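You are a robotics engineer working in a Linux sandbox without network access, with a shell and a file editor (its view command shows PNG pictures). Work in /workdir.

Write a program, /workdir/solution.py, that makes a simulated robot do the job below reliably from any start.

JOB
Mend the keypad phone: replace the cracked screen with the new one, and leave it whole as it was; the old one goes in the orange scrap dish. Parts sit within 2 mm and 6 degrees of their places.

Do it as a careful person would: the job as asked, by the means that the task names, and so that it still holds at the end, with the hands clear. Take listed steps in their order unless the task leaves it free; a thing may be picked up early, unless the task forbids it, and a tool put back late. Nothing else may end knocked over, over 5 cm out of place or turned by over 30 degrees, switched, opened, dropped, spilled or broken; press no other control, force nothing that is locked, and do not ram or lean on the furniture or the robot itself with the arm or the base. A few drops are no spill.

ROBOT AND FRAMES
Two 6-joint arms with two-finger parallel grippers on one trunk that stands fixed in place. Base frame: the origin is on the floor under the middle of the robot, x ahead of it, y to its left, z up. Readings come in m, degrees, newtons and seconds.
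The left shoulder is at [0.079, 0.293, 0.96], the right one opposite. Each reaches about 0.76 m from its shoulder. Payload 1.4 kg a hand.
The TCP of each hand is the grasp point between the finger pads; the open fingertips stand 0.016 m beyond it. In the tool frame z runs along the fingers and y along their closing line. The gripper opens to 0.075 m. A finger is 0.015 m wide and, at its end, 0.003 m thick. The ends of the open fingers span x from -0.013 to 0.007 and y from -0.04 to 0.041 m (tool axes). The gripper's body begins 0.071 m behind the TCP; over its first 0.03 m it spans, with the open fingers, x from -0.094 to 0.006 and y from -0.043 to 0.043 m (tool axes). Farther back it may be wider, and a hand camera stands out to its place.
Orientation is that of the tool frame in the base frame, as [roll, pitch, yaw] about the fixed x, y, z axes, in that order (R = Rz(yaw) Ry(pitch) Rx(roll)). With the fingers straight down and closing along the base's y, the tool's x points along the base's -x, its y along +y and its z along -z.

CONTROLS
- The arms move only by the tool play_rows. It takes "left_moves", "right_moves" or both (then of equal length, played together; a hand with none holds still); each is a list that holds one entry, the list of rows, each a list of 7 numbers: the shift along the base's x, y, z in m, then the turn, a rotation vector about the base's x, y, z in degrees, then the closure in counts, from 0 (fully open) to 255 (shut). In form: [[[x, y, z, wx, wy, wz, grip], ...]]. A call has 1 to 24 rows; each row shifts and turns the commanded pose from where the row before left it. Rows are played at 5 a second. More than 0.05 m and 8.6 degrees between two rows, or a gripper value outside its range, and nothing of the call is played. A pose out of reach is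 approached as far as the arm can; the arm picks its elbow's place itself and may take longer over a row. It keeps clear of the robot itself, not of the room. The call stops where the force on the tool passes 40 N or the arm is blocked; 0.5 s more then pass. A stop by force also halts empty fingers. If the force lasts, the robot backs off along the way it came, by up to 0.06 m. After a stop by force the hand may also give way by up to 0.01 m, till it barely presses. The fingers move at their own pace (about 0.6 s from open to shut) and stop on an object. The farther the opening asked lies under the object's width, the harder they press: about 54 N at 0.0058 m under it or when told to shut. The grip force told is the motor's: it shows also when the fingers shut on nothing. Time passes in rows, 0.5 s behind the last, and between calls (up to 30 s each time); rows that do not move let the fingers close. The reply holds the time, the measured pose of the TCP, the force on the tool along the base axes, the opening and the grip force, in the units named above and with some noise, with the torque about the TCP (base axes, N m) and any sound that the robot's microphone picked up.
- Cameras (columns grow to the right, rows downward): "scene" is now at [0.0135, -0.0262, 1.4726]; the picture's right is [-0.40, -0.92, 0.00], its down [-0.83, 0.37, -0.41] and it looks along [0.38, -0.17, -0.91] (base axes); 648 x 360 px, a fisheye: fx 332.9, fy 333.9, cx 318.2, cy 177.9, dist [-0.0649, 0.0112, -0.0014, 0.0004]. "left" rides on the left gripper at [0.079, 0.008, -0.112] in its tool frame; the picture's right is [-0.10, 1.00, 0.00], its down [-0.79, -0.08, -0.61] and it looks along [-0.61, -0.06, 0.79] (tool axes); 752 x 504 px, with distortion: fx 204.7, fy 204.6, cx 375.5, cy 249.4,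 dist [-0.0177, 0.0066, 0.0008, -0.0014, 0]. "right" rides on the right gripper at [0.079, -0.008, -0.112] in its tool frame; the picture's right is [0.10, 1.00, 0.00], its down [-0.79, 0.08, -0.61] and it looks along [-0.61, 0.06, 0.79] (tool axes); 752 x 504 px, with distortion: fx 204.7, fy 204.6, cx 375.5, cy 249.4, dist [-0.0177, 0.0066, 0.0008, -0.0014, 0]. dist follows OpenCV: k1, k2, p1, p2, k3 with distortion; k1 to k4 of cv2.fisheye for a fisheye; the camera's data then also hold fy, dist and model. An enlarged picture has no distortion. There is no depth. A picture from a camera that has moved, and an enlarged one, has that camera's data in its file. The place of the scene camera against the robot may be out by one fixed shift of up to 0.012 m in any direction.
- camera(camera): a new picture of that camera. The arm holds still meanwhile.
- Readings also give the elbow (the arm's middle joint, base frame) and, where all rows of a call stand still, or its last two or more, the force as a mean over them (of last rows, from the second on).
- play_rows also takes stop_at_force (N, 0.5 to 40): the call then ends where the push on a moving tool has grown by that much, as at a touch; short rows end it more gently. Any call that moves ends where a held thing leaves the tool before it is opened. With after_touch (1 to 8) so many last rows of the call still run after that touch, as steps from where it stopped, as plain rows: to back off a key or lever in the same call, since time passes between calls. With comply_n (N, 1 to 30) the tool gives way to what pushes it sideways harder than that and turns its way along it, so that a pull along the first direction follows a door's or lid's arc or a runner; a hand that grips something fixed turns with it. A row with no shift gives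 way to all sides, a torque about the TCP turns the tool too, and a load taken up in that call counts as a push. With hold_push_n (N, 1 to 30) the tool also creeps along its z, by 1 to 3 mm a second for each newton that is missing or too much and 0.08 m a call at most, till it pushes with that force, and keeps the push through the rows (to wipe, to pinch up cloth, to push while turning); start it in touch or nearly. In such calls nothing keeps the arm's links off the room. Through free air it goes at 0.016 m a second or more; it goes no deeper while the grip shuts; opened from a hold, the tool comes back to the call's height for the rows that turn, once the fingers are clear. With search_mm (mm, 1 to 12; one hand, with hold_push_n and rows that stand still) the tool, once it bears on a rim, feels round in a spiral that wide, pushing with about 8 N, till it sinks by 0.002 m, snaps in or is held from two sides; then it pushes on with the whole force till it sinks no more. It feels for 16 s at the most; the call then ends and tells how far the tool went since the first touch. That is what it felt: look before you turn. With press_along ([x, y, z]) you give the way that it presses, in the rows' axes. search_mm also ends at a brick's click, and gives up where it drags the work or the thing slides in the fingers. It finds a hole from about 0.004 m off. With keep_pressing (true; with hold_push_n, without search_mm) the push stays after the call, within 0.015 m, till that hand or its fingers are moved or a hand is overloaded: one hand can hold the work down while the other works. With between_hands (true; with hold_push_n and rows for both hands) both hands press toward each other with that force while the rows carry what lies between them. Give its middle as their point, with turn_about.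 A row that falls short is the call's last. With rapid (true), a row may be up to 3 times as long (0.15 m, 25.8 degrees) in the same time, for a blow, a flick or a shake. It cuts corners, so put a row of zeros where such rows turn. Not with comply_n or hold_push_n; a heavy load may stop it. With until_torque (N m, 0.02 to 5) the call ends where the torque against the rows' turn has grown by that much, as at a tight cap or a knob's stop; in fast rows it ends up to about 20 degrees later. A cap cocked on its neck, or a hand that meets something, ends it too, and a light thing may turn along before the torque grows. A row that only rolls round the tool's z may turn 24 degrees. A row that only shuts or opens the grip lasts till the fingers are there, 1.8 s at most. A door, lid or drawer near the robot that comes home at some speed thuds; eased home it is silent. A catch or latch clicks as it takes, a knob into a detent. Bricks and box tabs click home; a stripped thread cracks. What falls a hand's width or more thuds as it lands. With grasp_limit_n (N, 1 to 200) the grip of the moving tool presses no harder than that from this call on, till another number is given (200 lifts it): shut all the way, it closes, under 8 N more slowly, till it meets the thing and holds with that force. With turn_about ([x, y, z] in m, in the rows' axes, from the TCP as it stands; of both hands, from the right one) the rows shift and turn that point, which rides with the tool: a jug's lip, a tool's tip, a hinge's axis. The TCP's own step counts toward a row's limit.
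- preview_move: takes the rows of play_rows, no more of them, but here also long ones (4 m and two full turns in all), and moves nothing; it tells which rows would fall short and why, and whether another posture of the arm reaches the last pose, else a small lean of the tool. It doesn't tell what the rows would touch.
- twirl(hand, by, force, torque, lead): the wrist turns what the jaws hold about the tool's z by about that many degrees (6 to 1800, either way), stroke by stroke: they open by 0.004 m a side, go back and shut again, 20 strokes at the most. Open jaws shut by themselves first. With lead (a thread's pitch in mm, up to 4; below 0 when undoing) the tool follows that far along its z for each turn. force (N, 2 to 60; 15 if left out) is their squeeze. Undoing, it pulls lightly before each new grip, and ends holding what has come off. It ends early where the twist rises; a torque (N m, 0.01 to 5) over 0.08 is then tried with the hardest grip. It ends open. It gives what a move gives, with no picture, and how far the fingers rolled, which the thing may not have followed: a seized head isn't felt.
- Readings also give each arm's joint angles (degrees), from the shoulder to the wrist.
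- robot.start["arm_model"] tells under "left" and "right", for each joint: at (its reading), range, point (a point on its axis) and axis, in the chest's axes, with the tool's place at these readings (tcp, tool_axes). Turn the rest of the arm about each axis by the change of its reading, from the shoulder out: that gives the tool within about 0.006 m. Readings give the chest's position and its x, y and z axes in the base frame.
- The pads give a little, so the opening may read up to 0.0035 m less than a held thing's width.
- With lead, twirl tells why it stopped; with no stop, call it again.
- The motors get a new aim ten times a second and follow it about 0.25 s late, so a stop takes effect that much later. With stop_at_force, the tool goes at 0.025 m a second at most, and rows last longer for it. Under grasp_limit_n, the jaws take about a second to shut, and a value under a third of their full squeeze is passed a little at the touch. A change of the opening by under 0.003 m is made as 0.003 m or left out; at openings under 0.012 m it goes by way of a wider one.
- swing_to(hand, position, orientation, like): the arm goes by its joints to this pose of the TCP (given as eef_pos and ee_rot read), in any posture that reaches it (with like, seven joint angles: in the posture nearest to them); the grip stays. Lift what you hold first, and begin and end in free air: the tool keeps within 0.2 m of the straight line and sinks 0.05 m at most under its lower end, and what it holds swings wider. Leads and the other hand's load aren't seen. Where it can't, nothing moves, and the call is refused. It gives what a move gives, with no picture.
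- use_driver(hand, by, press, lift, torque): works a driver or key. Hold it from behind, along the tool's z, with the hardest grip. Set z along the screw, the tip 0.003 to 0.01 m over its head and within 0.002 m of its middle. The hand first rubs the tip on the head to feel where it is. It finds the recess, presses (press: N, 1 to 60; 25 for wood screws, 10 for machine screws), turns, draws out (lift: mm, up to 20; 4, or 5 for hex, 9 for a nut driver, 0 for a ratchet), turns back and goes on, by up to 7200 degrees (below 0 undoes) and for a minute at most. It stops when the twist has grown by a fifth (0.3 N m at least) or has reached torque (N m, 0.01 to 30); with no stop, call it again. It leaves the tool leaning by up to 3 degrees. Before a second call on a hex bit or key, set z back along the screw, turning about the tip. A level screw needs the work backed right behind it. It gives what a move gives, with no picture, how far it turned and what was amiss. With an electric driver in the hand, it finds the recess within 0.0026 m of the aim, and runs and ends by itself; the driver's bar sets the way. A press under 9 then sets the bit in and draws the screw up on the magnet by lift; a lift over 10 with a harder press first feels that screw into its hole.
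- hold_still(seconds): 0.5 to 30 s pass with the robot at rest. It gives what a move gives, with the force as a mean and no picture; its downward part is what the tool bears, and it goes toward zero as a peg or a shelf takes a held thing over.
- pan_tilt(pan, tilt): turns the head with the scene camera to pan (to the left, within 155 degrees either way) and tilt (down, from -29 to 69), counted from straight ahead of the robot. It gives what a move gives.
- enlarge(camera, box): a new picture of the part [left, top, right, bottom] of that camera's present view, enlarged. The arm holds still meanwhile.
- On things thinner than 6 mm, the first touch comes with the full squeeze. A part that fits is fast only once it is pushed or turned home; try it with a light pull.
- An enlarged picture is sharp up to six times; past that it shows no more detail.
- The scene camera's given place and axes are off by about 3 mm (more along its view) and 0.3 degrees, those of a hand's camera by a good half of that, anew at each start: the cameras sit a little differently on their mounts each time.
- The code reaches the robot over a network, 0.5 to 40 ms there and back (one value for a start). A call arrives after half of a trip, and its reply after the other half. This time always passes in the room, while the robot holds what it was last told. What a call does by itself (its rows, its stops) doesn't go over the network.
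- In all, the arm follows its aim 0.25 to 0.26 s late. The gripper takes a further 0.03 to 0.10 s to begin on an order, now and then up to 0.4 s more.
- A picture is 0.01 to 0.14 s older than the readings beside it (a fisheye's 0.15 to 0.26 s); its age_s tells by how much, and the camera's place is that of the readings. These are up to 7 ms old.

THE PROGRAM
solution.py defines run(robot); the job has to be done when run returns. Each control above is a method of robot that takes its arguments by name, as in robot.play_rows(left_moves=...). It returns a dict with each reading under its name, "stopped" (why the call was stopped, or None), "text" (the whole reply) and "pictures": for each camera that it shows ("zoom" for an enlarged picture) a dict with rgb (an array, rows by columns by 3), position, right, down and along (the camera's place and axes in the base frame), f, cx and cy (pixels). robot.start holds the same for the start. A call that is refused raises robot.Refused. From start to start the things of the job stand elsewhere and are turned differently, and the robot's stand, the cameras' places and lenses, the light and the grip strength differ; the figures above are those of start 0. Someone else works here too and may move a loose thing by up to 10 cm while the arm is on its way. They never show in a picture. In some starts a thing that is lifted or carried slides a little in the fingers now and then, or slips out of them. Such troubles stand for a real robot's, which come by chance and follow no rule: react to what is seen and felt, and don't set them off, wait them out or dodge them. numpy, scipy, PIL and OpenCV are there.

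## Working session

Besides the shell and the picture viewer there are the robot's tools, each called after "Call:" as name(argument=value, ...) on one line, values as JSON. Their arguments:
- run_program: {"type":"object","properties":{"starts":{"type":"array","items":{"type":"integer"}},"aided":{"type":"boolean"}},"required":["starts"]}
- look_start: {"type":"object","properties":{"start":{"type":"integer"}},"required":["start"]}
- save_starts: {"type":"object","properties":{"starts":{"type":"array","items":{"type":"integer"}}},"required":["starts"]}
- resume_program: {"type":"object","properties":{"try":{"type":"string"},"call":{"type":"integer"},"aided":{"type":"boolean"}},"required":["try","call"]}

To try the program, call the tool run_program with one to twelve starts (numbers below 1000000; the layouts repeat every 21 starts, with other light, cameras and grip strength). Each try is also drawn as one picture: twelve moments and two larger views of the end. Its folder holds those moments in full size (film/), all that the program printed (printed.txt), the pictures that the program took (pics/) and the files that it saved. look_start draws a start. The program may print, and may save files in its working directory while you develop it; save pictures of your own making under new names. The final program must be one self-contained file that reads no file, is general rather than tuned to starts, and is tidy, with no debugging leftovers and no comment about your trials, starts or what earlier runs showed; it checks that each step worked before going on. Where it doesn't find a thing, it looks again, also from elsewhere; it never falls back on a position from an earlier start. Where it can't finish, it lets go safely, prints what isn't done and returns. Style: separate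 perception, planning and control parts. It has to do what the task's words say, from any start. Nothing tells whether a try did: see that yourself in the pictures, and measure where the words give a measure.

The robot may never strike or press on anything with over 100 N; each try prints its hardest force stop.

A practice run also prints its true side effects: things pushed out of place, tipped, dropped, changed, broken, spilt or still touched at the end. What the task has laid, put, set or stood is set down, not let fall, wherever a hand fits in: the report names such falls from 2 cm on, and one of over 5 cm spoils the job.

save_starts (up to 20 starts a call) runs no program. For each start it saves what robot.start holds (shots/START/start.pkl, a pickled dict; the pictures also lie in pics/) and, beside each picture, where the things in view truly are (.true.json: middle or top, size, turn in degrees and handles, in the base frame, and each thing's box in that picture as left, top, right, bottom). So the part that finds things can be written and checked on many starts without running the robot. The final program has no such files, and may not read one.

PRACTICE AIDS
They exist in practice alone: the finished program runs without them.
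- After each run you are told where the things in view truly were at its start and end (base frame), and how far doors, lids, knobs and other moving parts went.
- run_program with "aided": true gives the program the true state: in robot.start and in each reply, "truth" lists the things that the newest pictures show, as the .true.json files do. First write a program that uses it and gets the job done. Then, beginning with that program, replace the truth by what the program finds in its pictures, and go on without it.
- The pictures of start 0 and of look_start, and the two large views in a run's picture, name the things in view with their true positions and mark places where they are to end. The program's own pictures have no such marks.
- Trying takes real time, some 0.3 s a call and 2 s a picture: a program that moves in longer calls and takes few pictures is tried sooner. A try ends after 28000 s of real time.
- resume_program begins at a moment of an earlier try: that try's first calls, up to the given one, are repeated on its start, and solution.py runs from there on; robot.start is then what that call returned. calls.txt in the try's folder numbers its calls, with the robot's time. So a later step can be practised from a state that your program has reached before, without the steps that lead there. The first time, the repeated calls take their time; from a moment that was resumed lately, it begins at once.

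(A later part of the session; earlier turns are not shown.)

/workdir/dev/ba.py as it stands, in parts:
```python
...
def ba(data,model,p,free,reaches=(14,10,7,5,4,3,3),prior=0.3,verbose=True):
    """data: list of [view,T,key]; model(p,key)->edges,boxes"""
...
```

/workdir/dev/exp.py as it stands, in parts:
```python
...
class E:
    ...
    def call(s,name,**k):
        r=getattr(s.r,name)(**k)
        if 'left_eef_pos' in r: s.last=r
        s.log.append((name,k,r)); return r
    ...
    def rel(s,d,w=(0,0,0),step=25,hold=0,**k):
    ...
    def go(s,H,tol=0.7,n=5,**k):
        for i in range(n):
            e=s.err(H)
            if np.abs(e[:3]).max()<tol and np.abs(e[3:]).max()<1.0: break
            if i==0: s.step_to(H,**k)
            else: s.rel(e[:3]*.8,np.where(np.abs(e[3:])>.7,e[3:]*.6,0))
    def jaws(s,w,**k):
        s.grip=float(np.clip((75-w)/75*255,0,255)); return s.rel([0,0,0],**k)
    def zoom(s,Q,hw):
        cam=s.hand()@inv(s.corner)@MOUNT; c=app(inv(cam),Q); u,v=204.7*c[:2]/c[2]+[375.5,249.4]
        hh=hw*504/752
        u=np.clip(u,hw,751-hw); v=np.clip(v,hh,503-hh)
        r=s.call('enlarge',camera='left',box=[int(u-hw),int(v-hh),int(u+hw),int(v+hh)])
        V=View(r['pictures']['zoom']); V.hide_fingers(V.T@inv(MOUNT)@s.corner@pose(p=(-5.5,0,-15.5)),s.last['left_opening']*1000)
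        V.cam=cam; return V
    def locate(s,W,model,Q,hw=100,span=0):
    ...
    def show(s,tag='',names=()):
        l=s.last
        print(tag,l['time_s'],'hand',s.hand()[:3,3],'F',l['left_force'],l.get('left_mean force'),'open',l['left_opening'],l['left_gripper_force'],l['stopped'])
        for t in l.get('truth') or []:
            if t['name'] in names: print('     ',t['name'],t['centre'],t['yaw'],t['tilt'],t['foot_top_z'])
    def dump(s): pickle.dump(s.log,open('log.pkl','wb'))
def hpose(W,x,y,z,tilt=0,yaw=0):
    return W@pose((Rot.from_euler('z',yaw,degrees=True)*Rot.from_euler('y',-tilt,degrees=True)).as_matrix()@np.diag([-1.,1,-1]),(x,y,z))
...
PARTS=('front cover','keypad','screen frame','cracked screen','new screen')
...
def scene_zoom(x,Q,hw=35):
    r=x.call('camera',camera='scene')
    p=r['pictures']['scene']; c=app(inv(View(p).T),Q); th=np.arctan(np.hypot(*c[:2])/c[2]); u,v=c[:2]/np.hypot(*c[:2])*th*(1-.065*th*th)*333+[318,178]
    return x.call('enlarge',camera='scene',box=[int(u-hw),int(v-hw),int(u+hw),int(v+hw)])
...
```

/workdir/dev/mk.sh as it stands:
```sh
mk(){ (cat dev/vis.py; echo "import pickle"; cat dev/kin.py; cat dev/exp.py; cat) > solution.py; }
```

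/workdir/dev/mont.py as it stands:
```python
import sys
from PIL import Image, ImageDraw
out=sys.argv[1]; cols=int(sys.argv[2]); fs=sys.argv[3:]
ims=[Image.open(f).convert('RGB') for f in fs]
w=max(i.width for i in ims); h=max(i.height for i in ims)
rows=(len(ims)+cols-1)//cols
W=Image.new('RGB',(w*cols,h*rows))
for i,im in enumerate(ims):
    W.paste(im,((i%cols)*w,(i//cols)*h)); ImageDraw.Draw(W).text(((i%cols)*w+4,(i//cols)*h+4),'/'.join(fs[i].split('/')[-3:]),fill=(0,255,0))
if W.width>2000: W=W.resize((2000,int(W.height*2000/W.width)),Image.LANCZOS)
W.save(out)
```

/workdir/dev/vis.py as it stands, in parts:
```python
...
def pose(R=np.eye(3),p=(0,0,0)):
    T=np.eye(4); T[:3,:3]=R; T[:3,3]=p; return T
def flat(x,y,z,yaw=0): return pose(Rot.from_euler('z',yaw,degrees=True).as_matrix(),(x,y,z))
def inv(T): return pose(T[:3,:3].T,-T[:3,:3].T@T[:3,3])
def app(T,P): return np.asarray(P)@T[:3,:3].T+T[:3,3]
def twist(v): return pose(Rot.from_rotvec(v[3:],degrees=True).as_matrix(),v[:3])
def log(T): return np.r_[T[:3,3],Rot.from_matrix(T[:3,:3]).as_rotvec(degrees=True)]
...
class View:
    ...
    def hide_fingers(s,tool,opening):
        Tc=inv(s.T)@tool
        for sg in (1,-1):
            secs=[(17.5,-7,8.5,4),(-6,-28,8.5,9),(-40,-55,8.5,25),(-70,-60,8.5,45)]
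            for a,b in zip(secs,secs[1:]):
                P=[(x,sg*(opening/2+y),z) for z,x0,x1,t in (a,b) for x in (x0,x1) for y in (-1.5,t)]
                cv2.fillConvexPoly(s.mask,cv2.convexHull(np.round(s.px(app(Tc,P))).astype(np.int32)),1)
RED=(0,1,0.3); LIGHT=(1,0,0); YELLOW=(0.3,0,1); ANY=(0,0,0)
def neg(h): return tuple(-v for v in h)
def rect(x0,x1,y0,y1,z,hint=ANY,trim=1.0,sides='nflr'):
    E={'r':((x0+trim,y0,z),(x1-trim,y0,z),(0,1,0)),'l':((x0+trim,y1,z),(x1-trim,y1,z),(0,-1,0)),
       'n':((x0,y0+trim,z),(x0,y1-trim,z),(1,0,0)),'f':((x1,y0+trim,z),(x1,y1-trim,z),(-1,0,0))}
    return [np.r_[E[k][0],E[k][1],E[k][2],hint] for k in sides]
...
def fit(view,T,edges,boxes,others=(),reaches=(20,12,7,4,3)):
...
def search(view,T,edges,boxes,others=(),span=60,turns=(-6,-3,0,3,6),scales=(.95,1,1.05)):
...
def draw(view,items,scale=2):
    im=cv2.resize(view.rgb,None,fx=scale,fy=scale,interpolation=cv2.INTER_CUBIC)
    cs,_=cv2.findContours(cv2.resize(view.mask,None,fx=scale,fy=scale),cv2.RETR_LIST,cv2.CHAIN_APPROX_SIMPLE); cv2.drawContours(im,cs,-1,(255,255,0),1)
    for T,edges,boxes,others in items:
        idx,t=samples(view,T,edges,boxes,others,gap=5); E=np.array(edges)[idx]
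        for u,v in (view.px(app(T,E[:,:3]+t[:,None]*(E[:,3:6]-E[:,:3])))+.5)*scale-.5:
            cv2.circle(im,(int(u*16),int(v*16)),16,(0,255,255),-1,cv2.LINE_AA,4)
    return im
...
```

View /tmp/m.png

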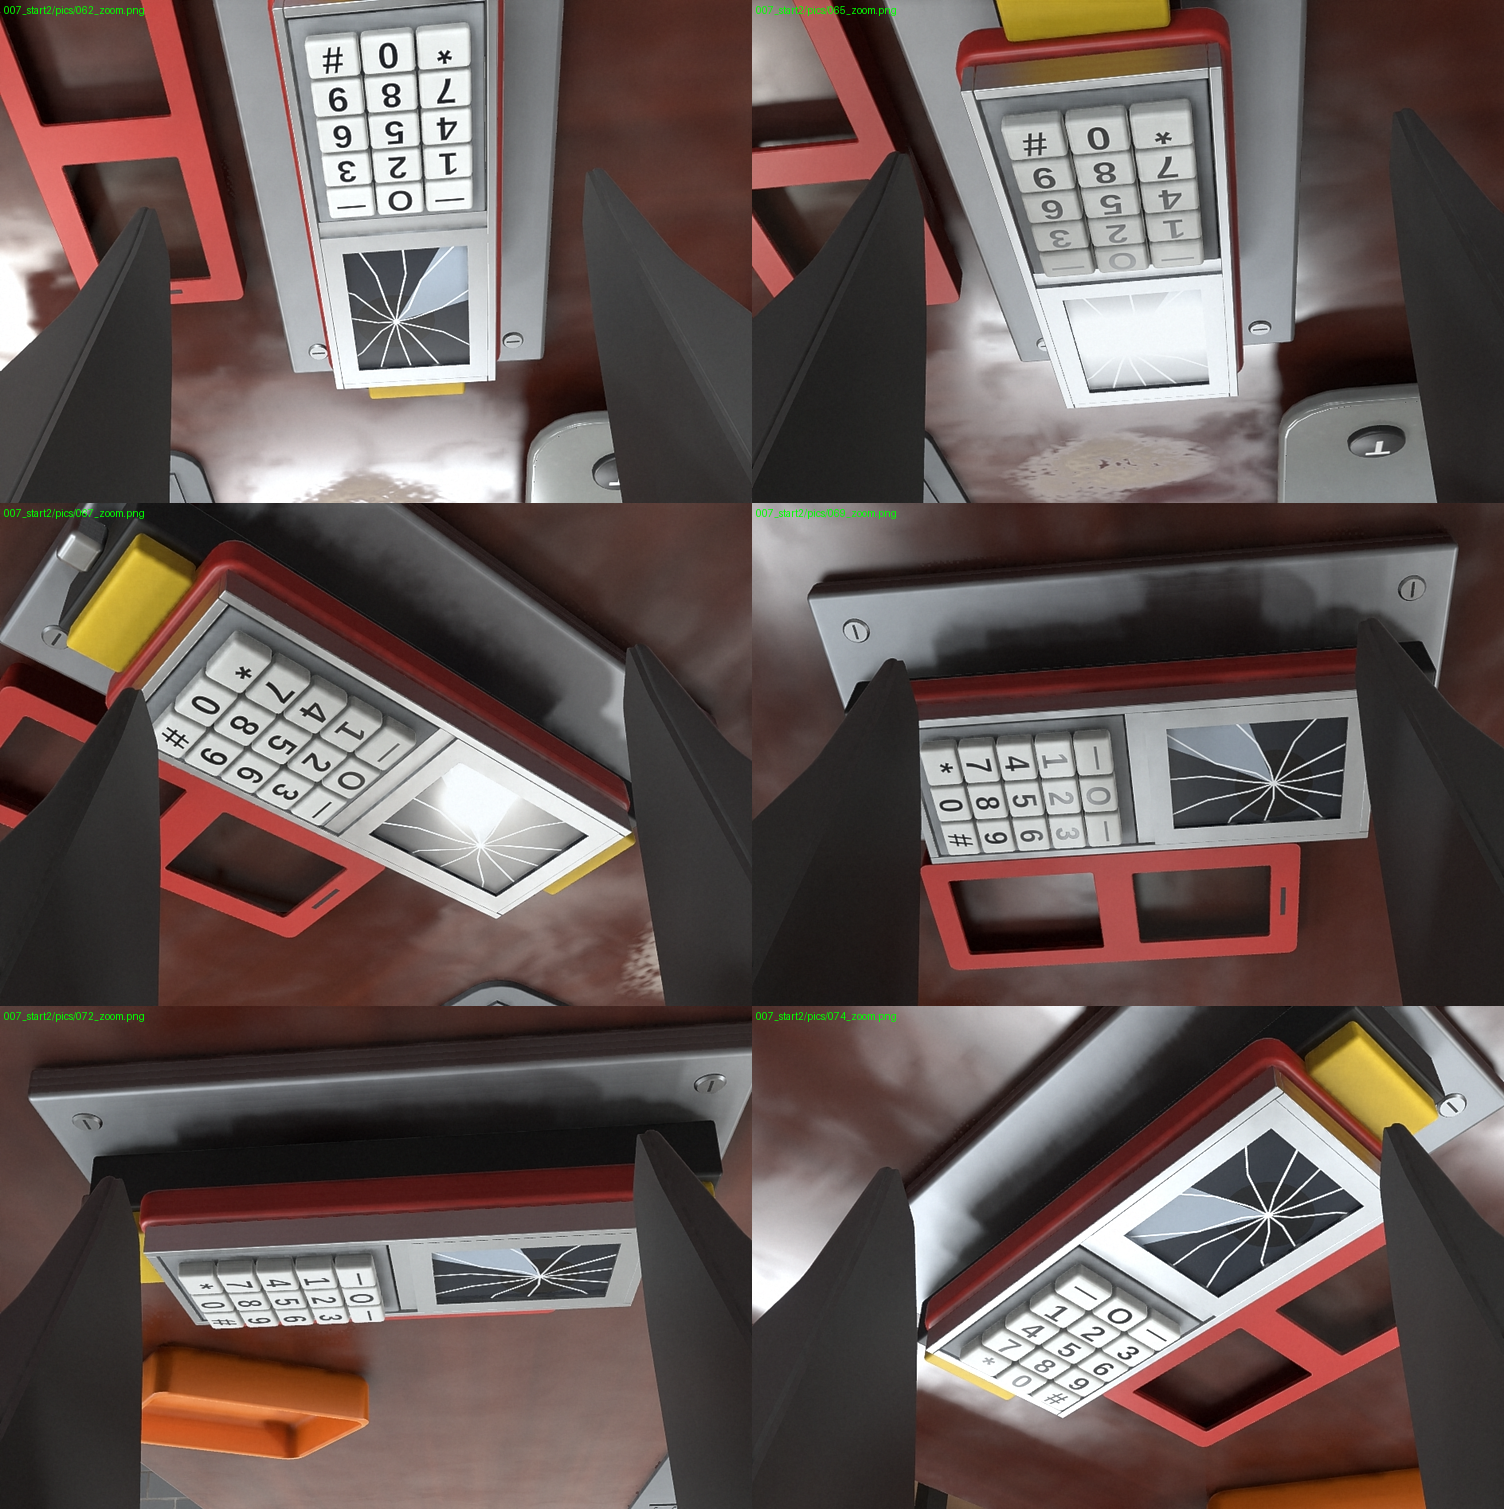

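```bash
cd /workdir; cat > dev/t7.py <<'EOF'
from ba import *
import pickle
from PIL import Image
MOUNT=pose(Rot.from_matrix(np.array([[-.098,.995,0],[-.7866,-.078,-.6127],[-.6097,-.06,.7903]]).T).as_matrix(),(79,7.7,-112.4))
L=pickle.load(open('/workdir/runs/007_start2/log.pkl','rb'))
data=[]
W=flat(415,0,750)
for i,(n,k,r) in enumerate(L):
    if n=='view':
        V=View(L[i-1][2]['pictures']['zoom']); V.hide_fingers(V.T@inv(MOUNT)@pose(p=(3.7-5.5,1,.7)),k['opening']*1000)
        data.append([V,inv(k['cam'])@W,0])
p=dict(fl=54,fw=22,ft=36.7,w0=7.5,w1=46.5,ww=14.5,kx0=-48,kx1=-6,kw=16,kt=40,sb=22.4,sw=23.3,pz=7.9,px=75,pw=39.8,b0=1,fb=30.3,j0=56,j1=68,jw=14,jt=28)
def model(p,k):
    e=rect(-p['fl'],p['fl'],-p['fw'],p['fw'],p['ft'],ANY,1)+rect(p['w0'],p['w1'],-p['ww'],p['ww'],p['ft'],neg(LIGHT))+rect(-55.5,55.5,-p['sw'],p['sw'],p['sb'],RED,4)+rect(-p['px'],p['px'],-p['pw'],p['pw'],p['pz'],ANY,2)
    e+=rect(-p['fl'],p['fl'],-p['fw'],p['fw'],p['fb'],neg(RED),1)
    e+=rect(p['j0'],p['j1'],-p['jw'],p['jw'],p['jt'],YELLOW,1,'flr')+rect(-p['j1'],-p['j0'],-p['jw'],p['jw'],p['jt'],YELLOW,1,'nlr')
    return e,[(-p['fl'],p['fl'],-p['fw'],p['fw'],30,p['ft']),(-55.5,55.5,-23.3,23.3,22.4,30.3),(-75,75,-40,40,0,8),(-68,68,-14,14,22,27),(-71,71,-16,16,0,22),(-48,-6,-16,16,30,40)]
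for d in data:
    e,b=model(p,0); d[1]=search(d[0],d[1],e,b,span=90); d[1],q,n=fit(d[0],d[1],e,b); print(q,n)
p=ba(data,model,p,['fw','w0','w1','ww','sb','sw','pz','px','pw','fb','j1','jw','jt'])
for i,(v,T,_) in enumerate(data):
    e,b=model(p,0); Image.fromarray(draw(v,[(T,e,b,())],1)).save(f'/tmp/f{i}.png')
pickle.dump((data,p),open('/tmp/frame_ba.pkl','wb'))
EOF
cd dev; python t7.py; cd ..; python dev/mont.py /tmp/m.png 2 /tmp/f[0-5].png
```

```text
0.8582677165354331 254
0.6703296703296703 364
0.7956403269754768 367
0.8490566037735849 318
0.8802588996763754 309
0.7564469914040115 349
0.7480106100795756 377
[0.87 0.78 0.91 0.93 0.97 0.93 0.98]
fw=21.79(0.01), w0=7.09(0.03), w1=47.07(0.03), ww=14.90(0.02), sb=23.03(0.03), sw=23.80(0.02), pz=7.98(0.03), px=75.72(0.05), pw=39.31(0.02), fb=30.55(0.02), j1=69.01(0.04), jw=14.03(0.04), jt=27.26(0.04)
```

View /tmp/m.png

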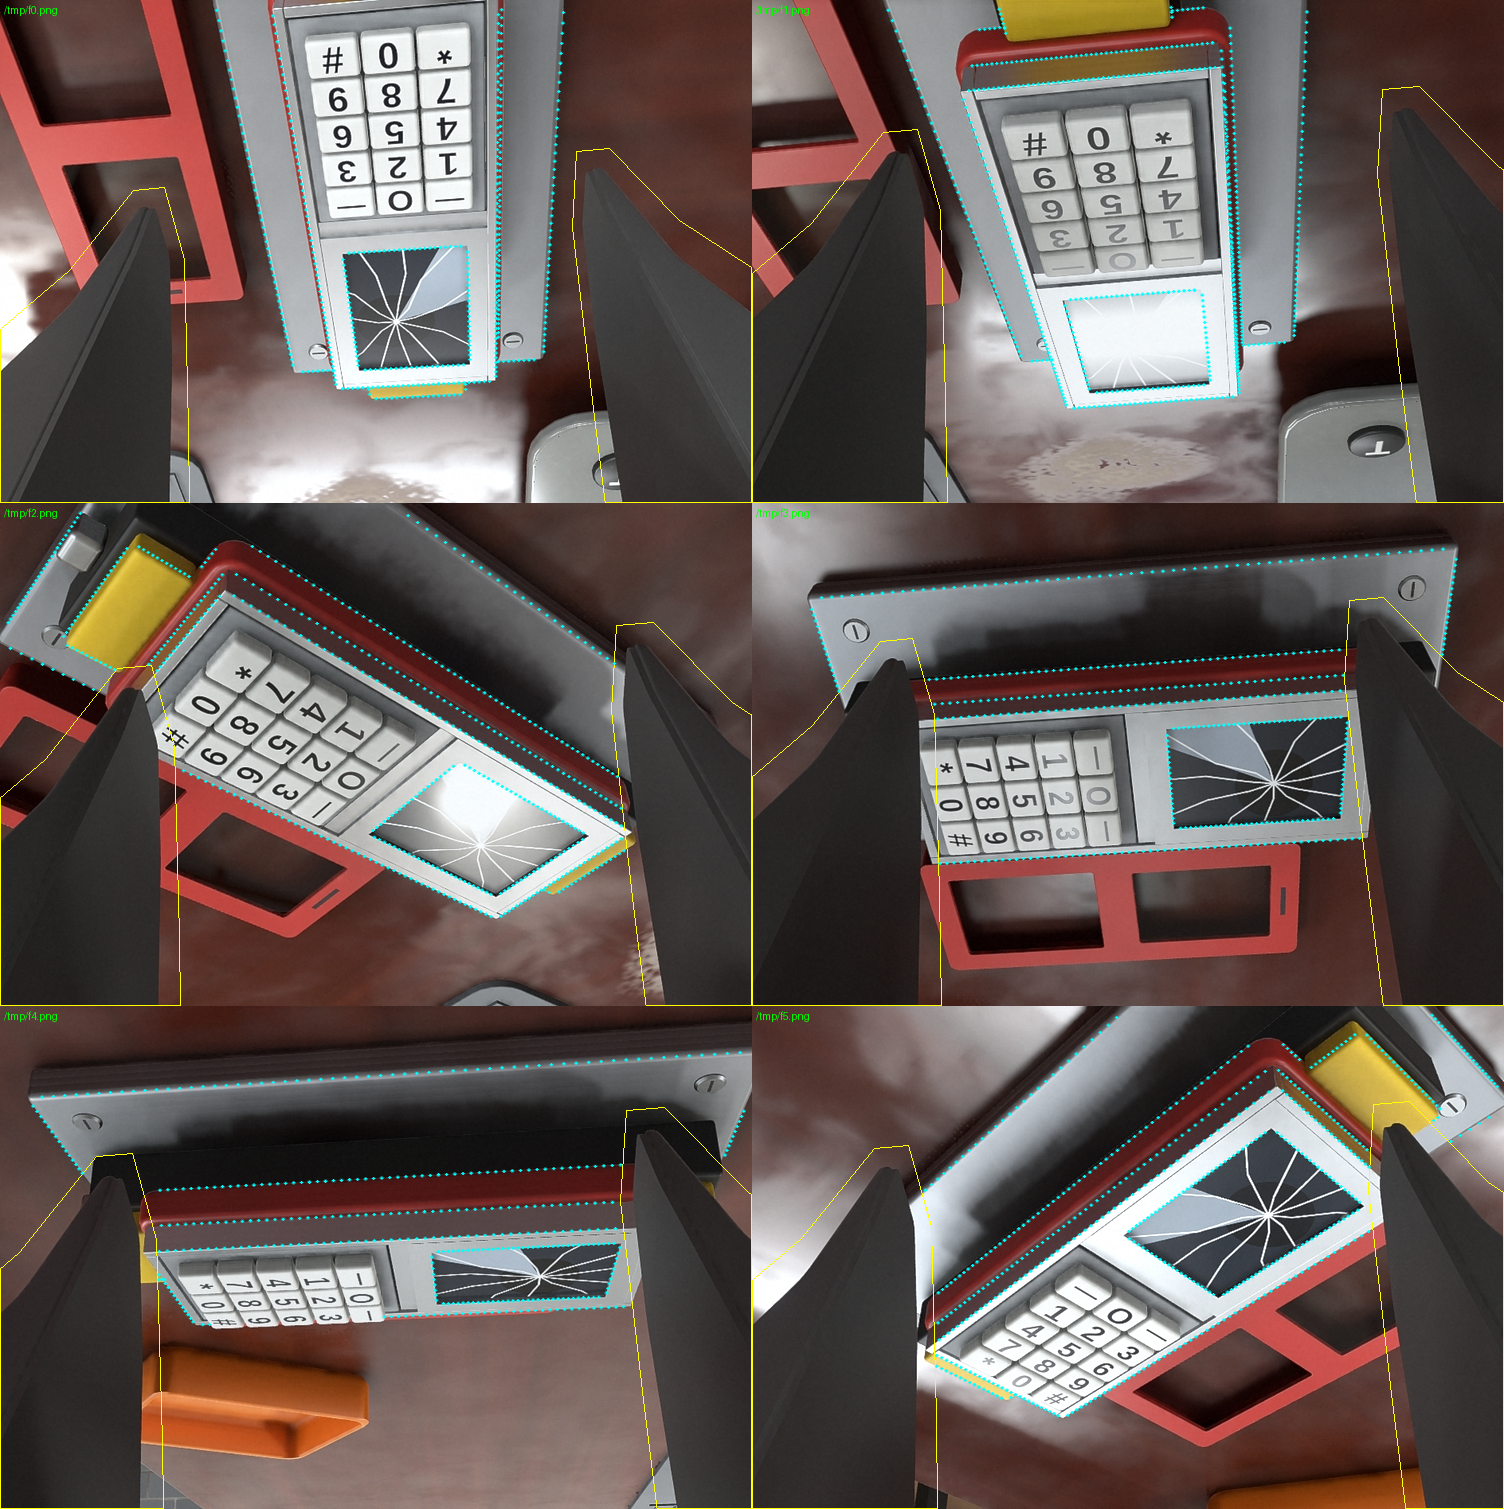

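```bash
cd /workdir; cat >> dev/exp.py <<'EOF'
def m_framed():
    e=rect(-54,54,-21.8,21.8,36.7,ANY,1)+rect(7,47,-15,15,36.7,neg(LIGHT))+rect(-55.5,55.5,-23.8,23.8,23,RED,4)+rect(-75.7,75.7,-39.4,39.4,8,ANY,2)
    e+=rect(-54,54,-21.8,21.8,30.5,neg(RED),1)+rect(56,69,-14,14,27.3,YELLOW,1,'flr')+rect(-69,-56,-14,14,27.3,YELLOW,1,'nlr')
    return e,[(-54,54,-22,22,30,36.7),(-55.5,55.5,-23.3,23.3,22.4,30.3),(-75,75,-40,40,0,8),(-68,68,-14,14,22,27),(-71,71,-16,16,0,22),(-48,-6,-16,16,30,40)]
EOF
source dev/mk.sh; mk <<'EOF'
def run(robot):
    x=E(robot); W=flat(415,0,750); x.grip=0
    x.dp=np.array([0.2,12.8,-3.6]); x.dR=twist([0,0,0,1.2,3.7,4.0])[:3,:3]
    x.locate(W,m_framed(),(0,0,35),110,60)
    x.jaws(56)
    x.go(hpose(W,0,0,45,3)); x.locate(W,m_framed(),(0,0,35),110)
    x.go(hpose(W,0,0,32.0,3),tol=.5,step=5); x.locate(W,m_framed(),(0,0,35),110)
    x.go(hpose(W,0,0,32.0,3),tol=.5,step=5); x.locate(W,m_framed(),(0,0,35),110)
    r=x.jaws(0,grasp_limit_n=25); x.show('grip',PARTS); x.locate(W,m_framed(),(0,0,35),110)
    for i in range(8):
        r=x.rel([0,0,2]); x.call('camera',camera='left') if i%3==2 else None; x.show('up',PARTS)
    x.zoom(app(W,(0,0,45)),110)
    x.rel([0,0,30]); x.zoom(app(W,(0,0,45)),110); x.show('up',PARTS)
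    x.go(hpose(W,-3,110,80,6),n=1)
    scene_zoom(x,np.array([415,0,780.]),25)
    x.show('',PARTS)
    x.zoom(app(W,(0,0,30)),70)
    x.dump()
EOF
```

```text
(no output)
```

Call:
resume_program(try="007_start2", call=70, aided=true)

```text
start 2: the program ran to its end; ended at 80 s after 38 calls; force stops 0; side effects: keypad frame is still touched; picture: runs/011_start2/film.png
truly, at the start (base frame, m): new screen middle [0.446, 0.132, 0.766], turned -86.0 degrees; keypad middle [0.388, 0.0, 0.786], turned -90.0 degrees; front cover middle [0.415, 0.0, 0.784], turned -90.0 degrees; cracked screen middle [0.442, 0.0, 0.783], turned -90.0 degrees; orange scrap dish top [0.334, -0.184, 0.754], turned -124.0 degrees; screen rest middle [0.386, 0.162, 0.757], turned -86.0 degrees; scrap dish middle [0.334, -0.184, 0.76], turned -124.0 degrees; kitchen scale tare button middle [0.534, 0.065, 0.769], slid to -0.0 (shut 0.0, open 0.002); kitchen scale middle [0.62, 0.12, 0.759], turned -90.0 degrees
truly, at the end (base frame, m): new screen middle [0.446, 0.132, 0.766], turned -86.0 degrees; keypad middle [0.381, 0.104, 0.838], turned -91.0 degrees; screen frame middle [0.408, 0.103, 0.836], turned -91.0 degrees; front cover middle [0.402, -0.073, 0.754], turned -90.0 degrees; cracked screen middle [0.442, 0.0, 0.783], turned -90.0 degrees; orange scrap dish top [0.334, -0.184, 0.754], turned -124.0 degrees; screen rest middle [0.386, 0.162, 0.757], turned -86.0 degrees; kitchen scale tare button middle [0.534, 0.065, 0.769], slid to -0.0 (shut 0.0, open 0.002); kitchen scale middle [0.62, 0.12, 0.759], turned -90.0 degrees; scrap dish middle [0.334, -0.184, 0.76], turned -124.0 degrees; good parts tub middle [0.81, 0.15, 0.77], turned -90.0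 degrees; glue cap middle [0.704, -0.175, 0.763], turned -122.0 degrees; scrap parts tub middle [0.81, 0.025, 0.77], turned -90.0 degrees
truly, parts that move: kitchen scale tare button slides from 0 (shut) to 2 (open) mm: -0 at the start, -0 to -0 on the way, -0 at the end; tweezer leg turns from 0 (shut) to 3 (open) degrees: -0 at the start, -0 to -0 on the way, -0 at the end
 -90.0 0 [0.784, 0.79]
      front cover [0.402, -0.073, 0.754] -90.0 0 [0.75, 0.758]
      cracked screen [0.442, 0.0, 0.783] -90.0 0 [0.781, 0.785]
up 75.3 hand [414.58   0.95 787.23] F [9.7, -8.9, -1.3] None open 0.0431 21.1 None
      new screen [0.446, 0.132, 0.766] -86.0 0 [0.764, 0.768]
      keypad [0.388, 0.0, 0.791] -90.0 0 [0.787, 0.795]
      screen frame [0.414, 0.0, 0.788] -90.0 0 [0.784, 0.791]
      front cover [0.402, -0.073, 0.754] -90.0 0 [0.75, 0.758]
      cracked screen [0.442, 0.0, 0.783] -90.0 0 [0.781, 0.785]
up 76.0 hand [412.43   1.31 787.74] F [-4.9, 6.3, -2.0] None open 0.0431 21.5 None
      new screen [0.446, 0.132, 0.766] -86.0 0 [0.764, 0.768]
      keypad [0.387, 0.001, 0.792] -90.0 0 [0.789, 0.796]
      screen frame [0.414, 0.001, 0.789] -90.0 0 [0.786, 0.793]
      front cover [0.402, -0.073, 0.754] -90.0 0 [0.75, 0.758]
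      cracked screen [0.442, 0.0, 0.783] -90.0 0 [0.781, 0.785]
up 76.8 hand [412.55   1.11 788.64] F [0.1, 0.5, -1.4] None open 0.0431 21.8 None
      new screen [0.446, 0.132, 0.766] -86.0 0 [0.764, 0.768]
      keypad [0.387, 0.001, 0.793] -90.0 0 [0.789, 0.797]
      screen frame [0.413, 0.001, 0.79] -90.0 0 [0.786, 0.793]
      front cover [0.402, -0.073, 0.754] -90.0 0 [0.75, 0.758]
      cracked screen [0.442, 0.0, 0.783] -90.0 0 [0.781, 0.785]
up 77.5 hand [414.11   0.05 792.53] F [9.1, -6.6, -0.8] None open 0.0431 21.8 None
      new screen [0.446, 0.132, 0.766] -86.0 0 [0.764, 0.768]
      keypad [0.388, 0.0, 0.796] -90.0 0 [0.792, 0.8]
      screen frame [0.414, 0.0, 0.793] -90.0 0 [0.79, 0.796]
      front cover [0.402, -0.073, 0.754] -90.0 0 [0.75, 0.758]
      cracked screen [0.442, 0.0, 0.783] -90.0 0 [0.781, 0.785]
up 78.5 hand [413.65   0.68 821.94] F [1.6, -1.3, -2.1] None open 0.0431 21.5 None
      new screen [0.446, 0.132, 0.766] -86.0 0 [0.764, 0.768]
      keypad [0.387, -0.001, 0.826] -90.0 0 [0.822, 0.829]
      screen frame [0.414, -0.001, 0.822] -90.0 0 [0.819, 0.826]
      front cover [0.402, -0.073, 0.754] -90.0 0 [0.75, 0.758]
      cracked screen [0.442, 0.0, 0.783] -90.0 0 [0.781, 0.785]
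 80.1 hand [410.67 109.71 834.94] F [5.0, -4.6, -0.1] None open 0.0431 21.9 None
      new screen [0.446, 0.132, 0.766] -86.0 0 [0.764, 0.768]
      keypad [0.381, 0.104, 0.838] -91.0 3 [0.833, 0.844]
      screen frame [0.408, 0.103, 0.836] -91.0 3 [0.83, 0.843]
      front cover [0.402, -0.073, 0.754] -90.0 0 [0.75, 0.758]
      cracked screen [0.442, 0.0, 0.783] -90.0 0 [0.781, 0.785]
```

```bash
cd /workdir; grep -v "^      " runs/011_start2/printed.txt; ls runs/011_start2/pics; cd runs/011_start2; P=$(ls pics/*zoom.png | tail -4); python ../../dev/mont.py /tmp/m.png 2 $P
```

```text
  locate q 0.88 n 345 hand [-0.78 -3.98 74.56] dp [-1.29 11.21 -3.93] dR [0.92 2.76 3.71]
  locate q 0.81 n 275 hand [ 2.05  0.46 48.28] dp [-0.25 11.79 -2.41] dR [1.09 2.91 4.07]
  locate q 0.97 n 231 hand [ 1.86 -0.04 32.1 ] dp [ 0.29 12.87 -2.19] dR [1.12 3.07 4.24]
  locate q 0.99 n 228 hand [ 0.46 -0.08 31.09] dp [ 0.67 13.08 -2.62] dR [1.27 2.99 4.24]
grip 71.2 hand [414.71   0.26 781.79] F [-1.2, 3.0, 0.3] [0.27, 0.48, -0.16] open 0.0431 21.5 None
  locate q 0.99 n 186 hand [-0.55  0.28 31.84] dp [ 0.42 13.1  -2.57] dR [1.12 3.02 4.21]
up 72.2 hand [413.73   0.81 781.74] F [-9.1, 8.2, -0.6] None open 0.0431 21.8 None
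   !! heard pop
up 72.9 hand [414.75   0.28 784.34] F [-0.1, 1.0, -0.2] None open 0.0431 21.1 None
up 73.6 hand [415.31  -0.42 786.03] F [5.8, -5.0, 0.0] None open 0.0431 21.4 None
up 74.4 hand [415.05   0.08 785.84] F [0.4, -1.8, -1.2] None open 0.0431 21.8 None
up 75.3 hand [414.58   0.95 787.23] F [9.7, -8.9, -1.3] None open 0.0431 21.1 None
up 76.0 hand [412.43   1.31 787.74] F [-4.9, 6.3, -2.0] None open 0.0431 21.5 None
up 76.8 hand [412.55   1.11 788.64] F [0.1, 0.5, -1.4] None open 0.0431 21.8 None
up 77.5 hand [414.11   0.05 792.53] F [9.1, -6.6, -0.8] None open 0.0431 21.8 None
up 78.5 hand [413.65   0.68 821.94] F [1.6, -1.3, -2.1] None open 0.0431 21.5 None
 80.1 hand [410.67 109.71 834.94] F [5.0, -4.6, -0.1] None open 0.0431 21.9 None
082_scene.json
082_scene.png
083_zoom.json
083_zoom.png
091_zoom.json
091_zoom.png
097_zoom.json
097_zoom.png
103_zoom.json
103_zoom.png
105_zoom.json
105_zoom.png
110_left.json
110_left.png
114_left.json
114_left.png
117_zoom.json
117_zoom.png
120_zoom.json
120_zoom.png
122_scene.json
122_scene.png
123_zoom.json
123_zoom.png
124_zoom.json
124_zoom.png
```

View /tmp/m.png

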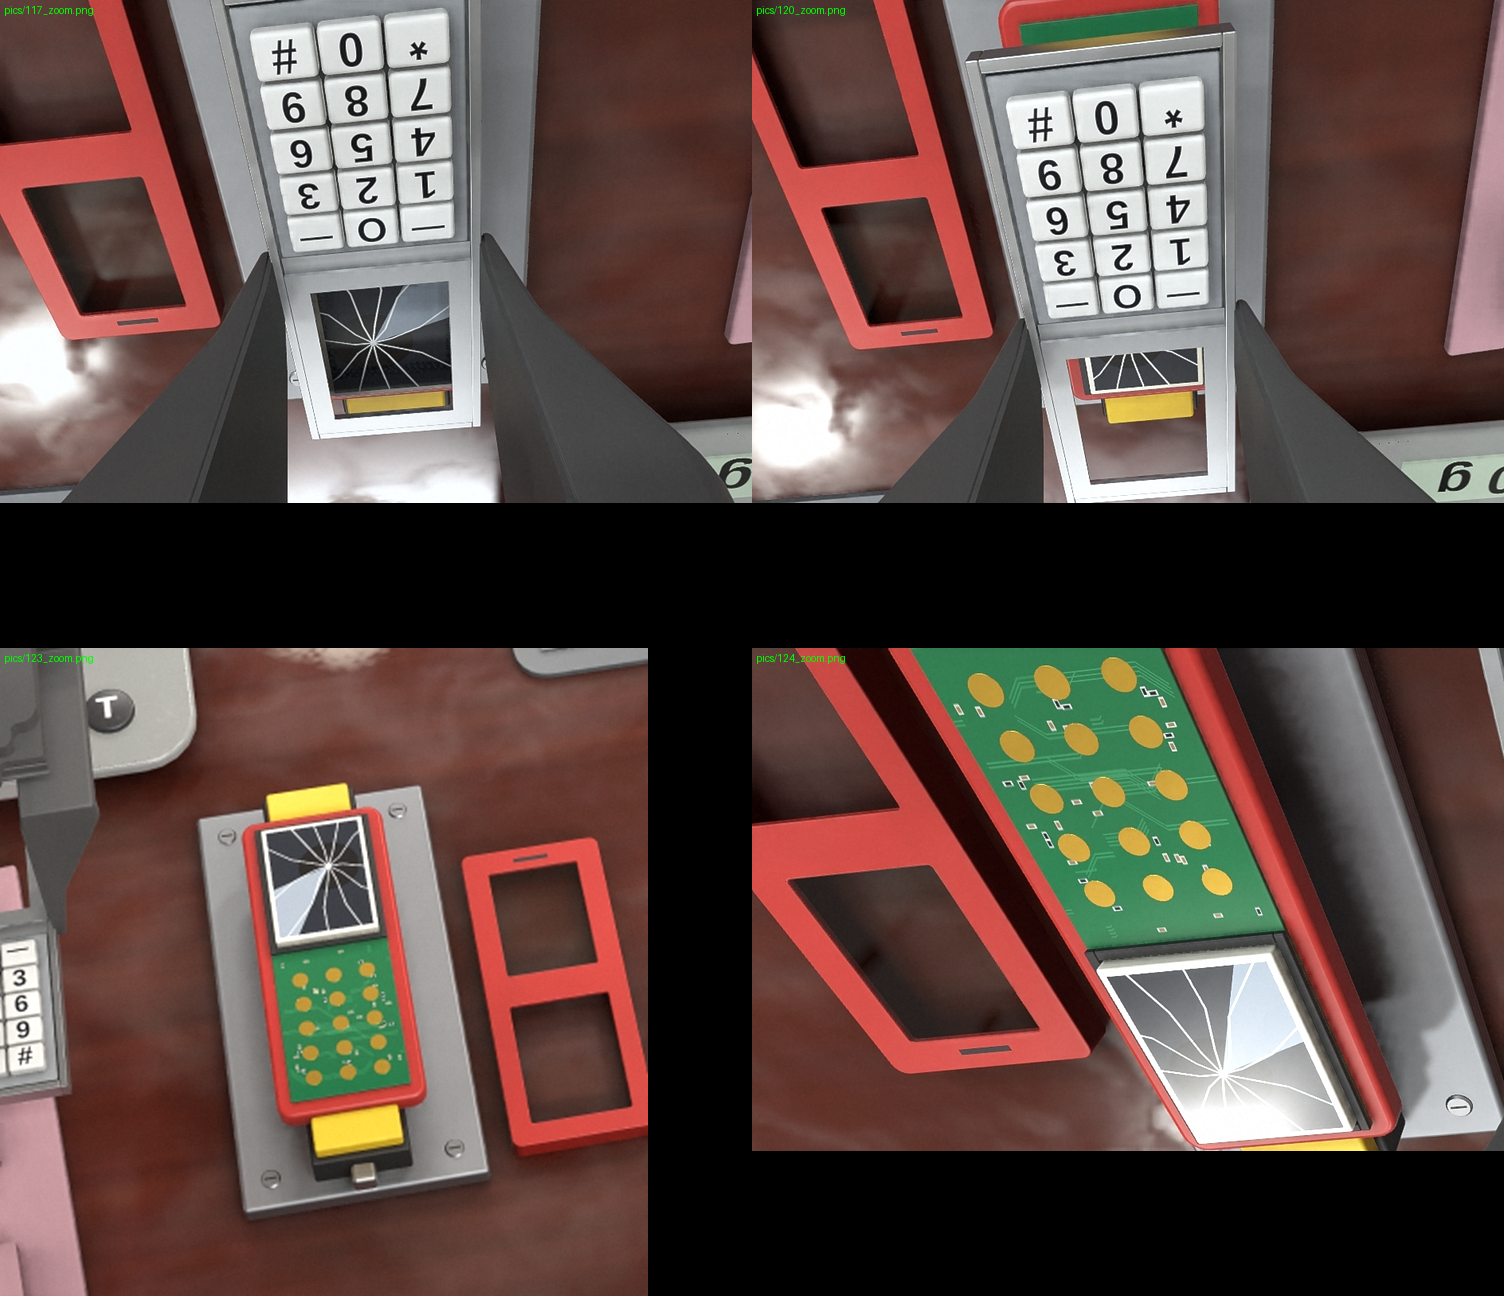

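```bash
cd /workdir; cat dev/ortho.py; python - <<'EOF'
import json,pickle,numpy as np
for s in range(20):
    T={}
    import glob
    for f in glob.glob(f'shots/{s}/pics/*.true.json'):
        for t in json.load(open(f))['things']: T[t['name']]=t
    c=np.array(T['front cover']['centre'][:2]) if 'front cover' in T else np.array([np.nan,np.nan])
    def rel(n):
        if n not in T: return '-'
        return '%s %4.0f'%(np.round((np.array(T[n].get('centre',T[n].get('top'))[:2])-c)*1000).astype(int),T[n].get('yaw',0)+90)
    print(s,c,'mat',rel('screen rest'),'dish',rel('scrap dish'),[ (n,rel(n)) for n in T if n not in('front cover','screen rest','scrap dish','orange scrap dish','keypad','cracked screen','new screen','screen frame','kitchen scale tare button','kitchen scale')])
st=pickle.load(open('shots/2/start.pkl','rb')); print(st['arm_model']['left']['range'])
EOF
```

```text
import sys; sys.path.insert(0,'/workdir/dev')
from base import *
def loadpic(path):
    p=json.load(open(path.replace('.png','.json')))
    p={k:(np.array(v) if isinstance(v,list) else v) for k,v in p.items()}
    p['rgb']=cv2.imread(path)[:,:,::-1].copy(); return p
def back(pic,uv,z):
    uv=np.atleast_2d(uv).astype(float)
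    d=((uv[:,:1]-pic['cx'])/pic['f'])*pic['right']+((uv[:,1:]-pic['cy'])/pic['f'])*pic['down']+pic['along']
    return pic['position']+d*((z-pic['position'][2])/d[:,2:])
if __name__=='__main__':
    pic=loadpic('runs/004_start2/pics/006_zoom.png')
    c=back(pic,[[274,146],[417,162],[379,460],[228,438]],0.7886); o=c.mean(0); print(c*1000-o*1000,o)
    for n,uv,z in [('win',[[297,170],[390,180],[378,289],[281,274]],.7886),('keys',[[274,303],[375,315],[361,435],[255,420]],.7886),
       ('plate',[[233,141],[457,173],[411,565],[167,527]],.755),('screws',[[257,164],[428,189],[384,531],[201,502]],.756),('jaw near',[[252,488],[343,500]],.778),('jaw far',[[307,138],[388,147]],.778),('black',[[243,502],[342,517]],.773),('spk',[[327,163],[363,168]],.7886)]:
        print(n,((back(pic,uv,z)-o)*1000).round(1).tolist())
    pic=loadpic('runs/004_start2/pics/007_zoom.png')
    c=back(pic,[[217,101],[528,126],[476,553],[129,521]],0.753); o=c.mean(0); R=Rz(4); print((c-o)@R*1000,o)
    for n,uv,z in [('scr',[[407,129],[490,136],[478,228],[392,221]],.768),('small',[[400,284],[455,288],[447,355],[390,351]],.764),('key',[[371,422],[440,427],[431,511],[360,505]],.764),('frame',[[235,233],[300,238],[286,324],[218,319]],.764),('bar',[[260,112],[323,117],[322,123],[258,118]],.764)]:
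        print(n,((back(pic,uv,z)-o)@R*1000).round(1).tolist())
0 [0.515 0.1  ] mat [-32 113]   -2 dish [   0 -126]   -2 []
1 [0.415 0.1  ] mat [-35 144]   14 dish [-39 -98]    2 []
2 [0.415 0.   ] mat [-29 162]    4 dish [ -81 -184]  -34 []
3 [0.465 0.15 ] mat [-20 153]    1 dish [  -7 -104]    4 []
4 [0.515 0.15 ] mat [-24 163]    1 dish [  29 -123]   29 []
5 [0.515 0.05 ] mat [-51 168]   -1 dish [ -49 -153]   21 []
6 [0.515 0.15 ] mat [-46 122]   -5 dish [ -19 -200]   36 []
7 [0.565 0.15 ] mat [-38 136]  -13 dish [ -98 -115]    3 []
8 [0.415 0.1  ] mat [-28 139]  -10 dish [ -75 -101]  -15 []
9 [0.515 0.05 ] mat [-19 144]   -2 dish [  44 -135]    3 []
10 [0.465 0.   ] mat [-36 120]   -9 dish [  37 -107]  -28 []
11 [0.515 0.05 ] mat [-41 133]   11 dish [ -21 -211]    7 []
12 [0.415 0.1  ] mat [-40 152]   -9 dish [ -75 -130]   -1 []
13 [0.515 0.1  ] mat [-38 116]   -1 dish [   2 -134]   14 []
14 [0.465 0.05 ] mat [-17 135]    2 dish [ -63 -137]   -7 []
15 [0.465 0.   ] mat [-27 158]   -5 dish [  -7 -178]    9 []
16 [0.515 0.05 ] mat [-26 149]   -5 dish [ -55 -139]   35 []
17 [0.465 0.   ] mat [-38 152]    6 dish [ -16 -219]   18 []
18 [0.515 0.1  ] mat [-27 154]    7 dish [  45 -155]    5 []
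19 [ 0.415 -0.05 ] mat [-36 137]   -3 dish [  20 -184]   19 []
[[-148.0, 173.0], [-88.0, 118.0], [0.0, 0.0], [2.0, 175.0], [-88.0, 88.0], [2.0, 178.0], [-118.0, 118.0]]
```

```bash
cd /workdir; cat > dev/t8.py <<'EOF'
import pickle,json,glob,numpy as np,cv2
def ortho(p,c,z=750,res=1.5,hx=(-220,330),hy=(-420,380)):
    xs=np.arange(hx[1],hx[0],-res)+c[0]; ys=np.arange(hy[1],hy[0],-res)+c[1]
    X,Y=np.meshgrid(xs,ys,indexing='ij'); P=np.stack([X,Y,np.full_like(X,z)],-1)-np.array(p['position'])*1000
    C=np.stack([P@p['right'],P@p['down'],P@p['along']],-1)
    r=np.hypot(C[...,0],C[...,1]); th=np.arctan2(r,C[...,2]); k=p['dist']; t2=th*th
    d=th*(1+t2*(k[0]+t2*(k[1]+t2*(k[2]+t2*k[3]))))/r
    return cv2.remap(p['rgb'],(p['f']*d*C[...,0]+p['cx']).astype(np.float32),(p['fy']*d*C[...,1]+p['cy']).astype(np.float32),cv2.INTER_CUBIC)
if __name__=='__main__':
  ims=[]
  for s in range(20):
    T={}
    for f in glob.glob(f'shots/{s}/pics/*.true.json'):
        for t in json.load(open(f))['things']: T[t['name']]=t
    c=np.array(T['front cover']['centre'][:2])*1000
    st=pickle.load(open(f'shots/{s}/start.pkl','rb'))
    im=ortho(st['pictures']['scene'],c,res=2); cv2.putText(im,str(s),(5,20),0,.7,(0,255,0),2); ims.append(im)
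  cv2.imwrite('/tmp/m.png',np.vstack([np.hstack(ims[i:i+4]) for i in range(0,20,4)])[:,:,::-1])
EOF
python dev/t8.py
```

```text
(no output)
```

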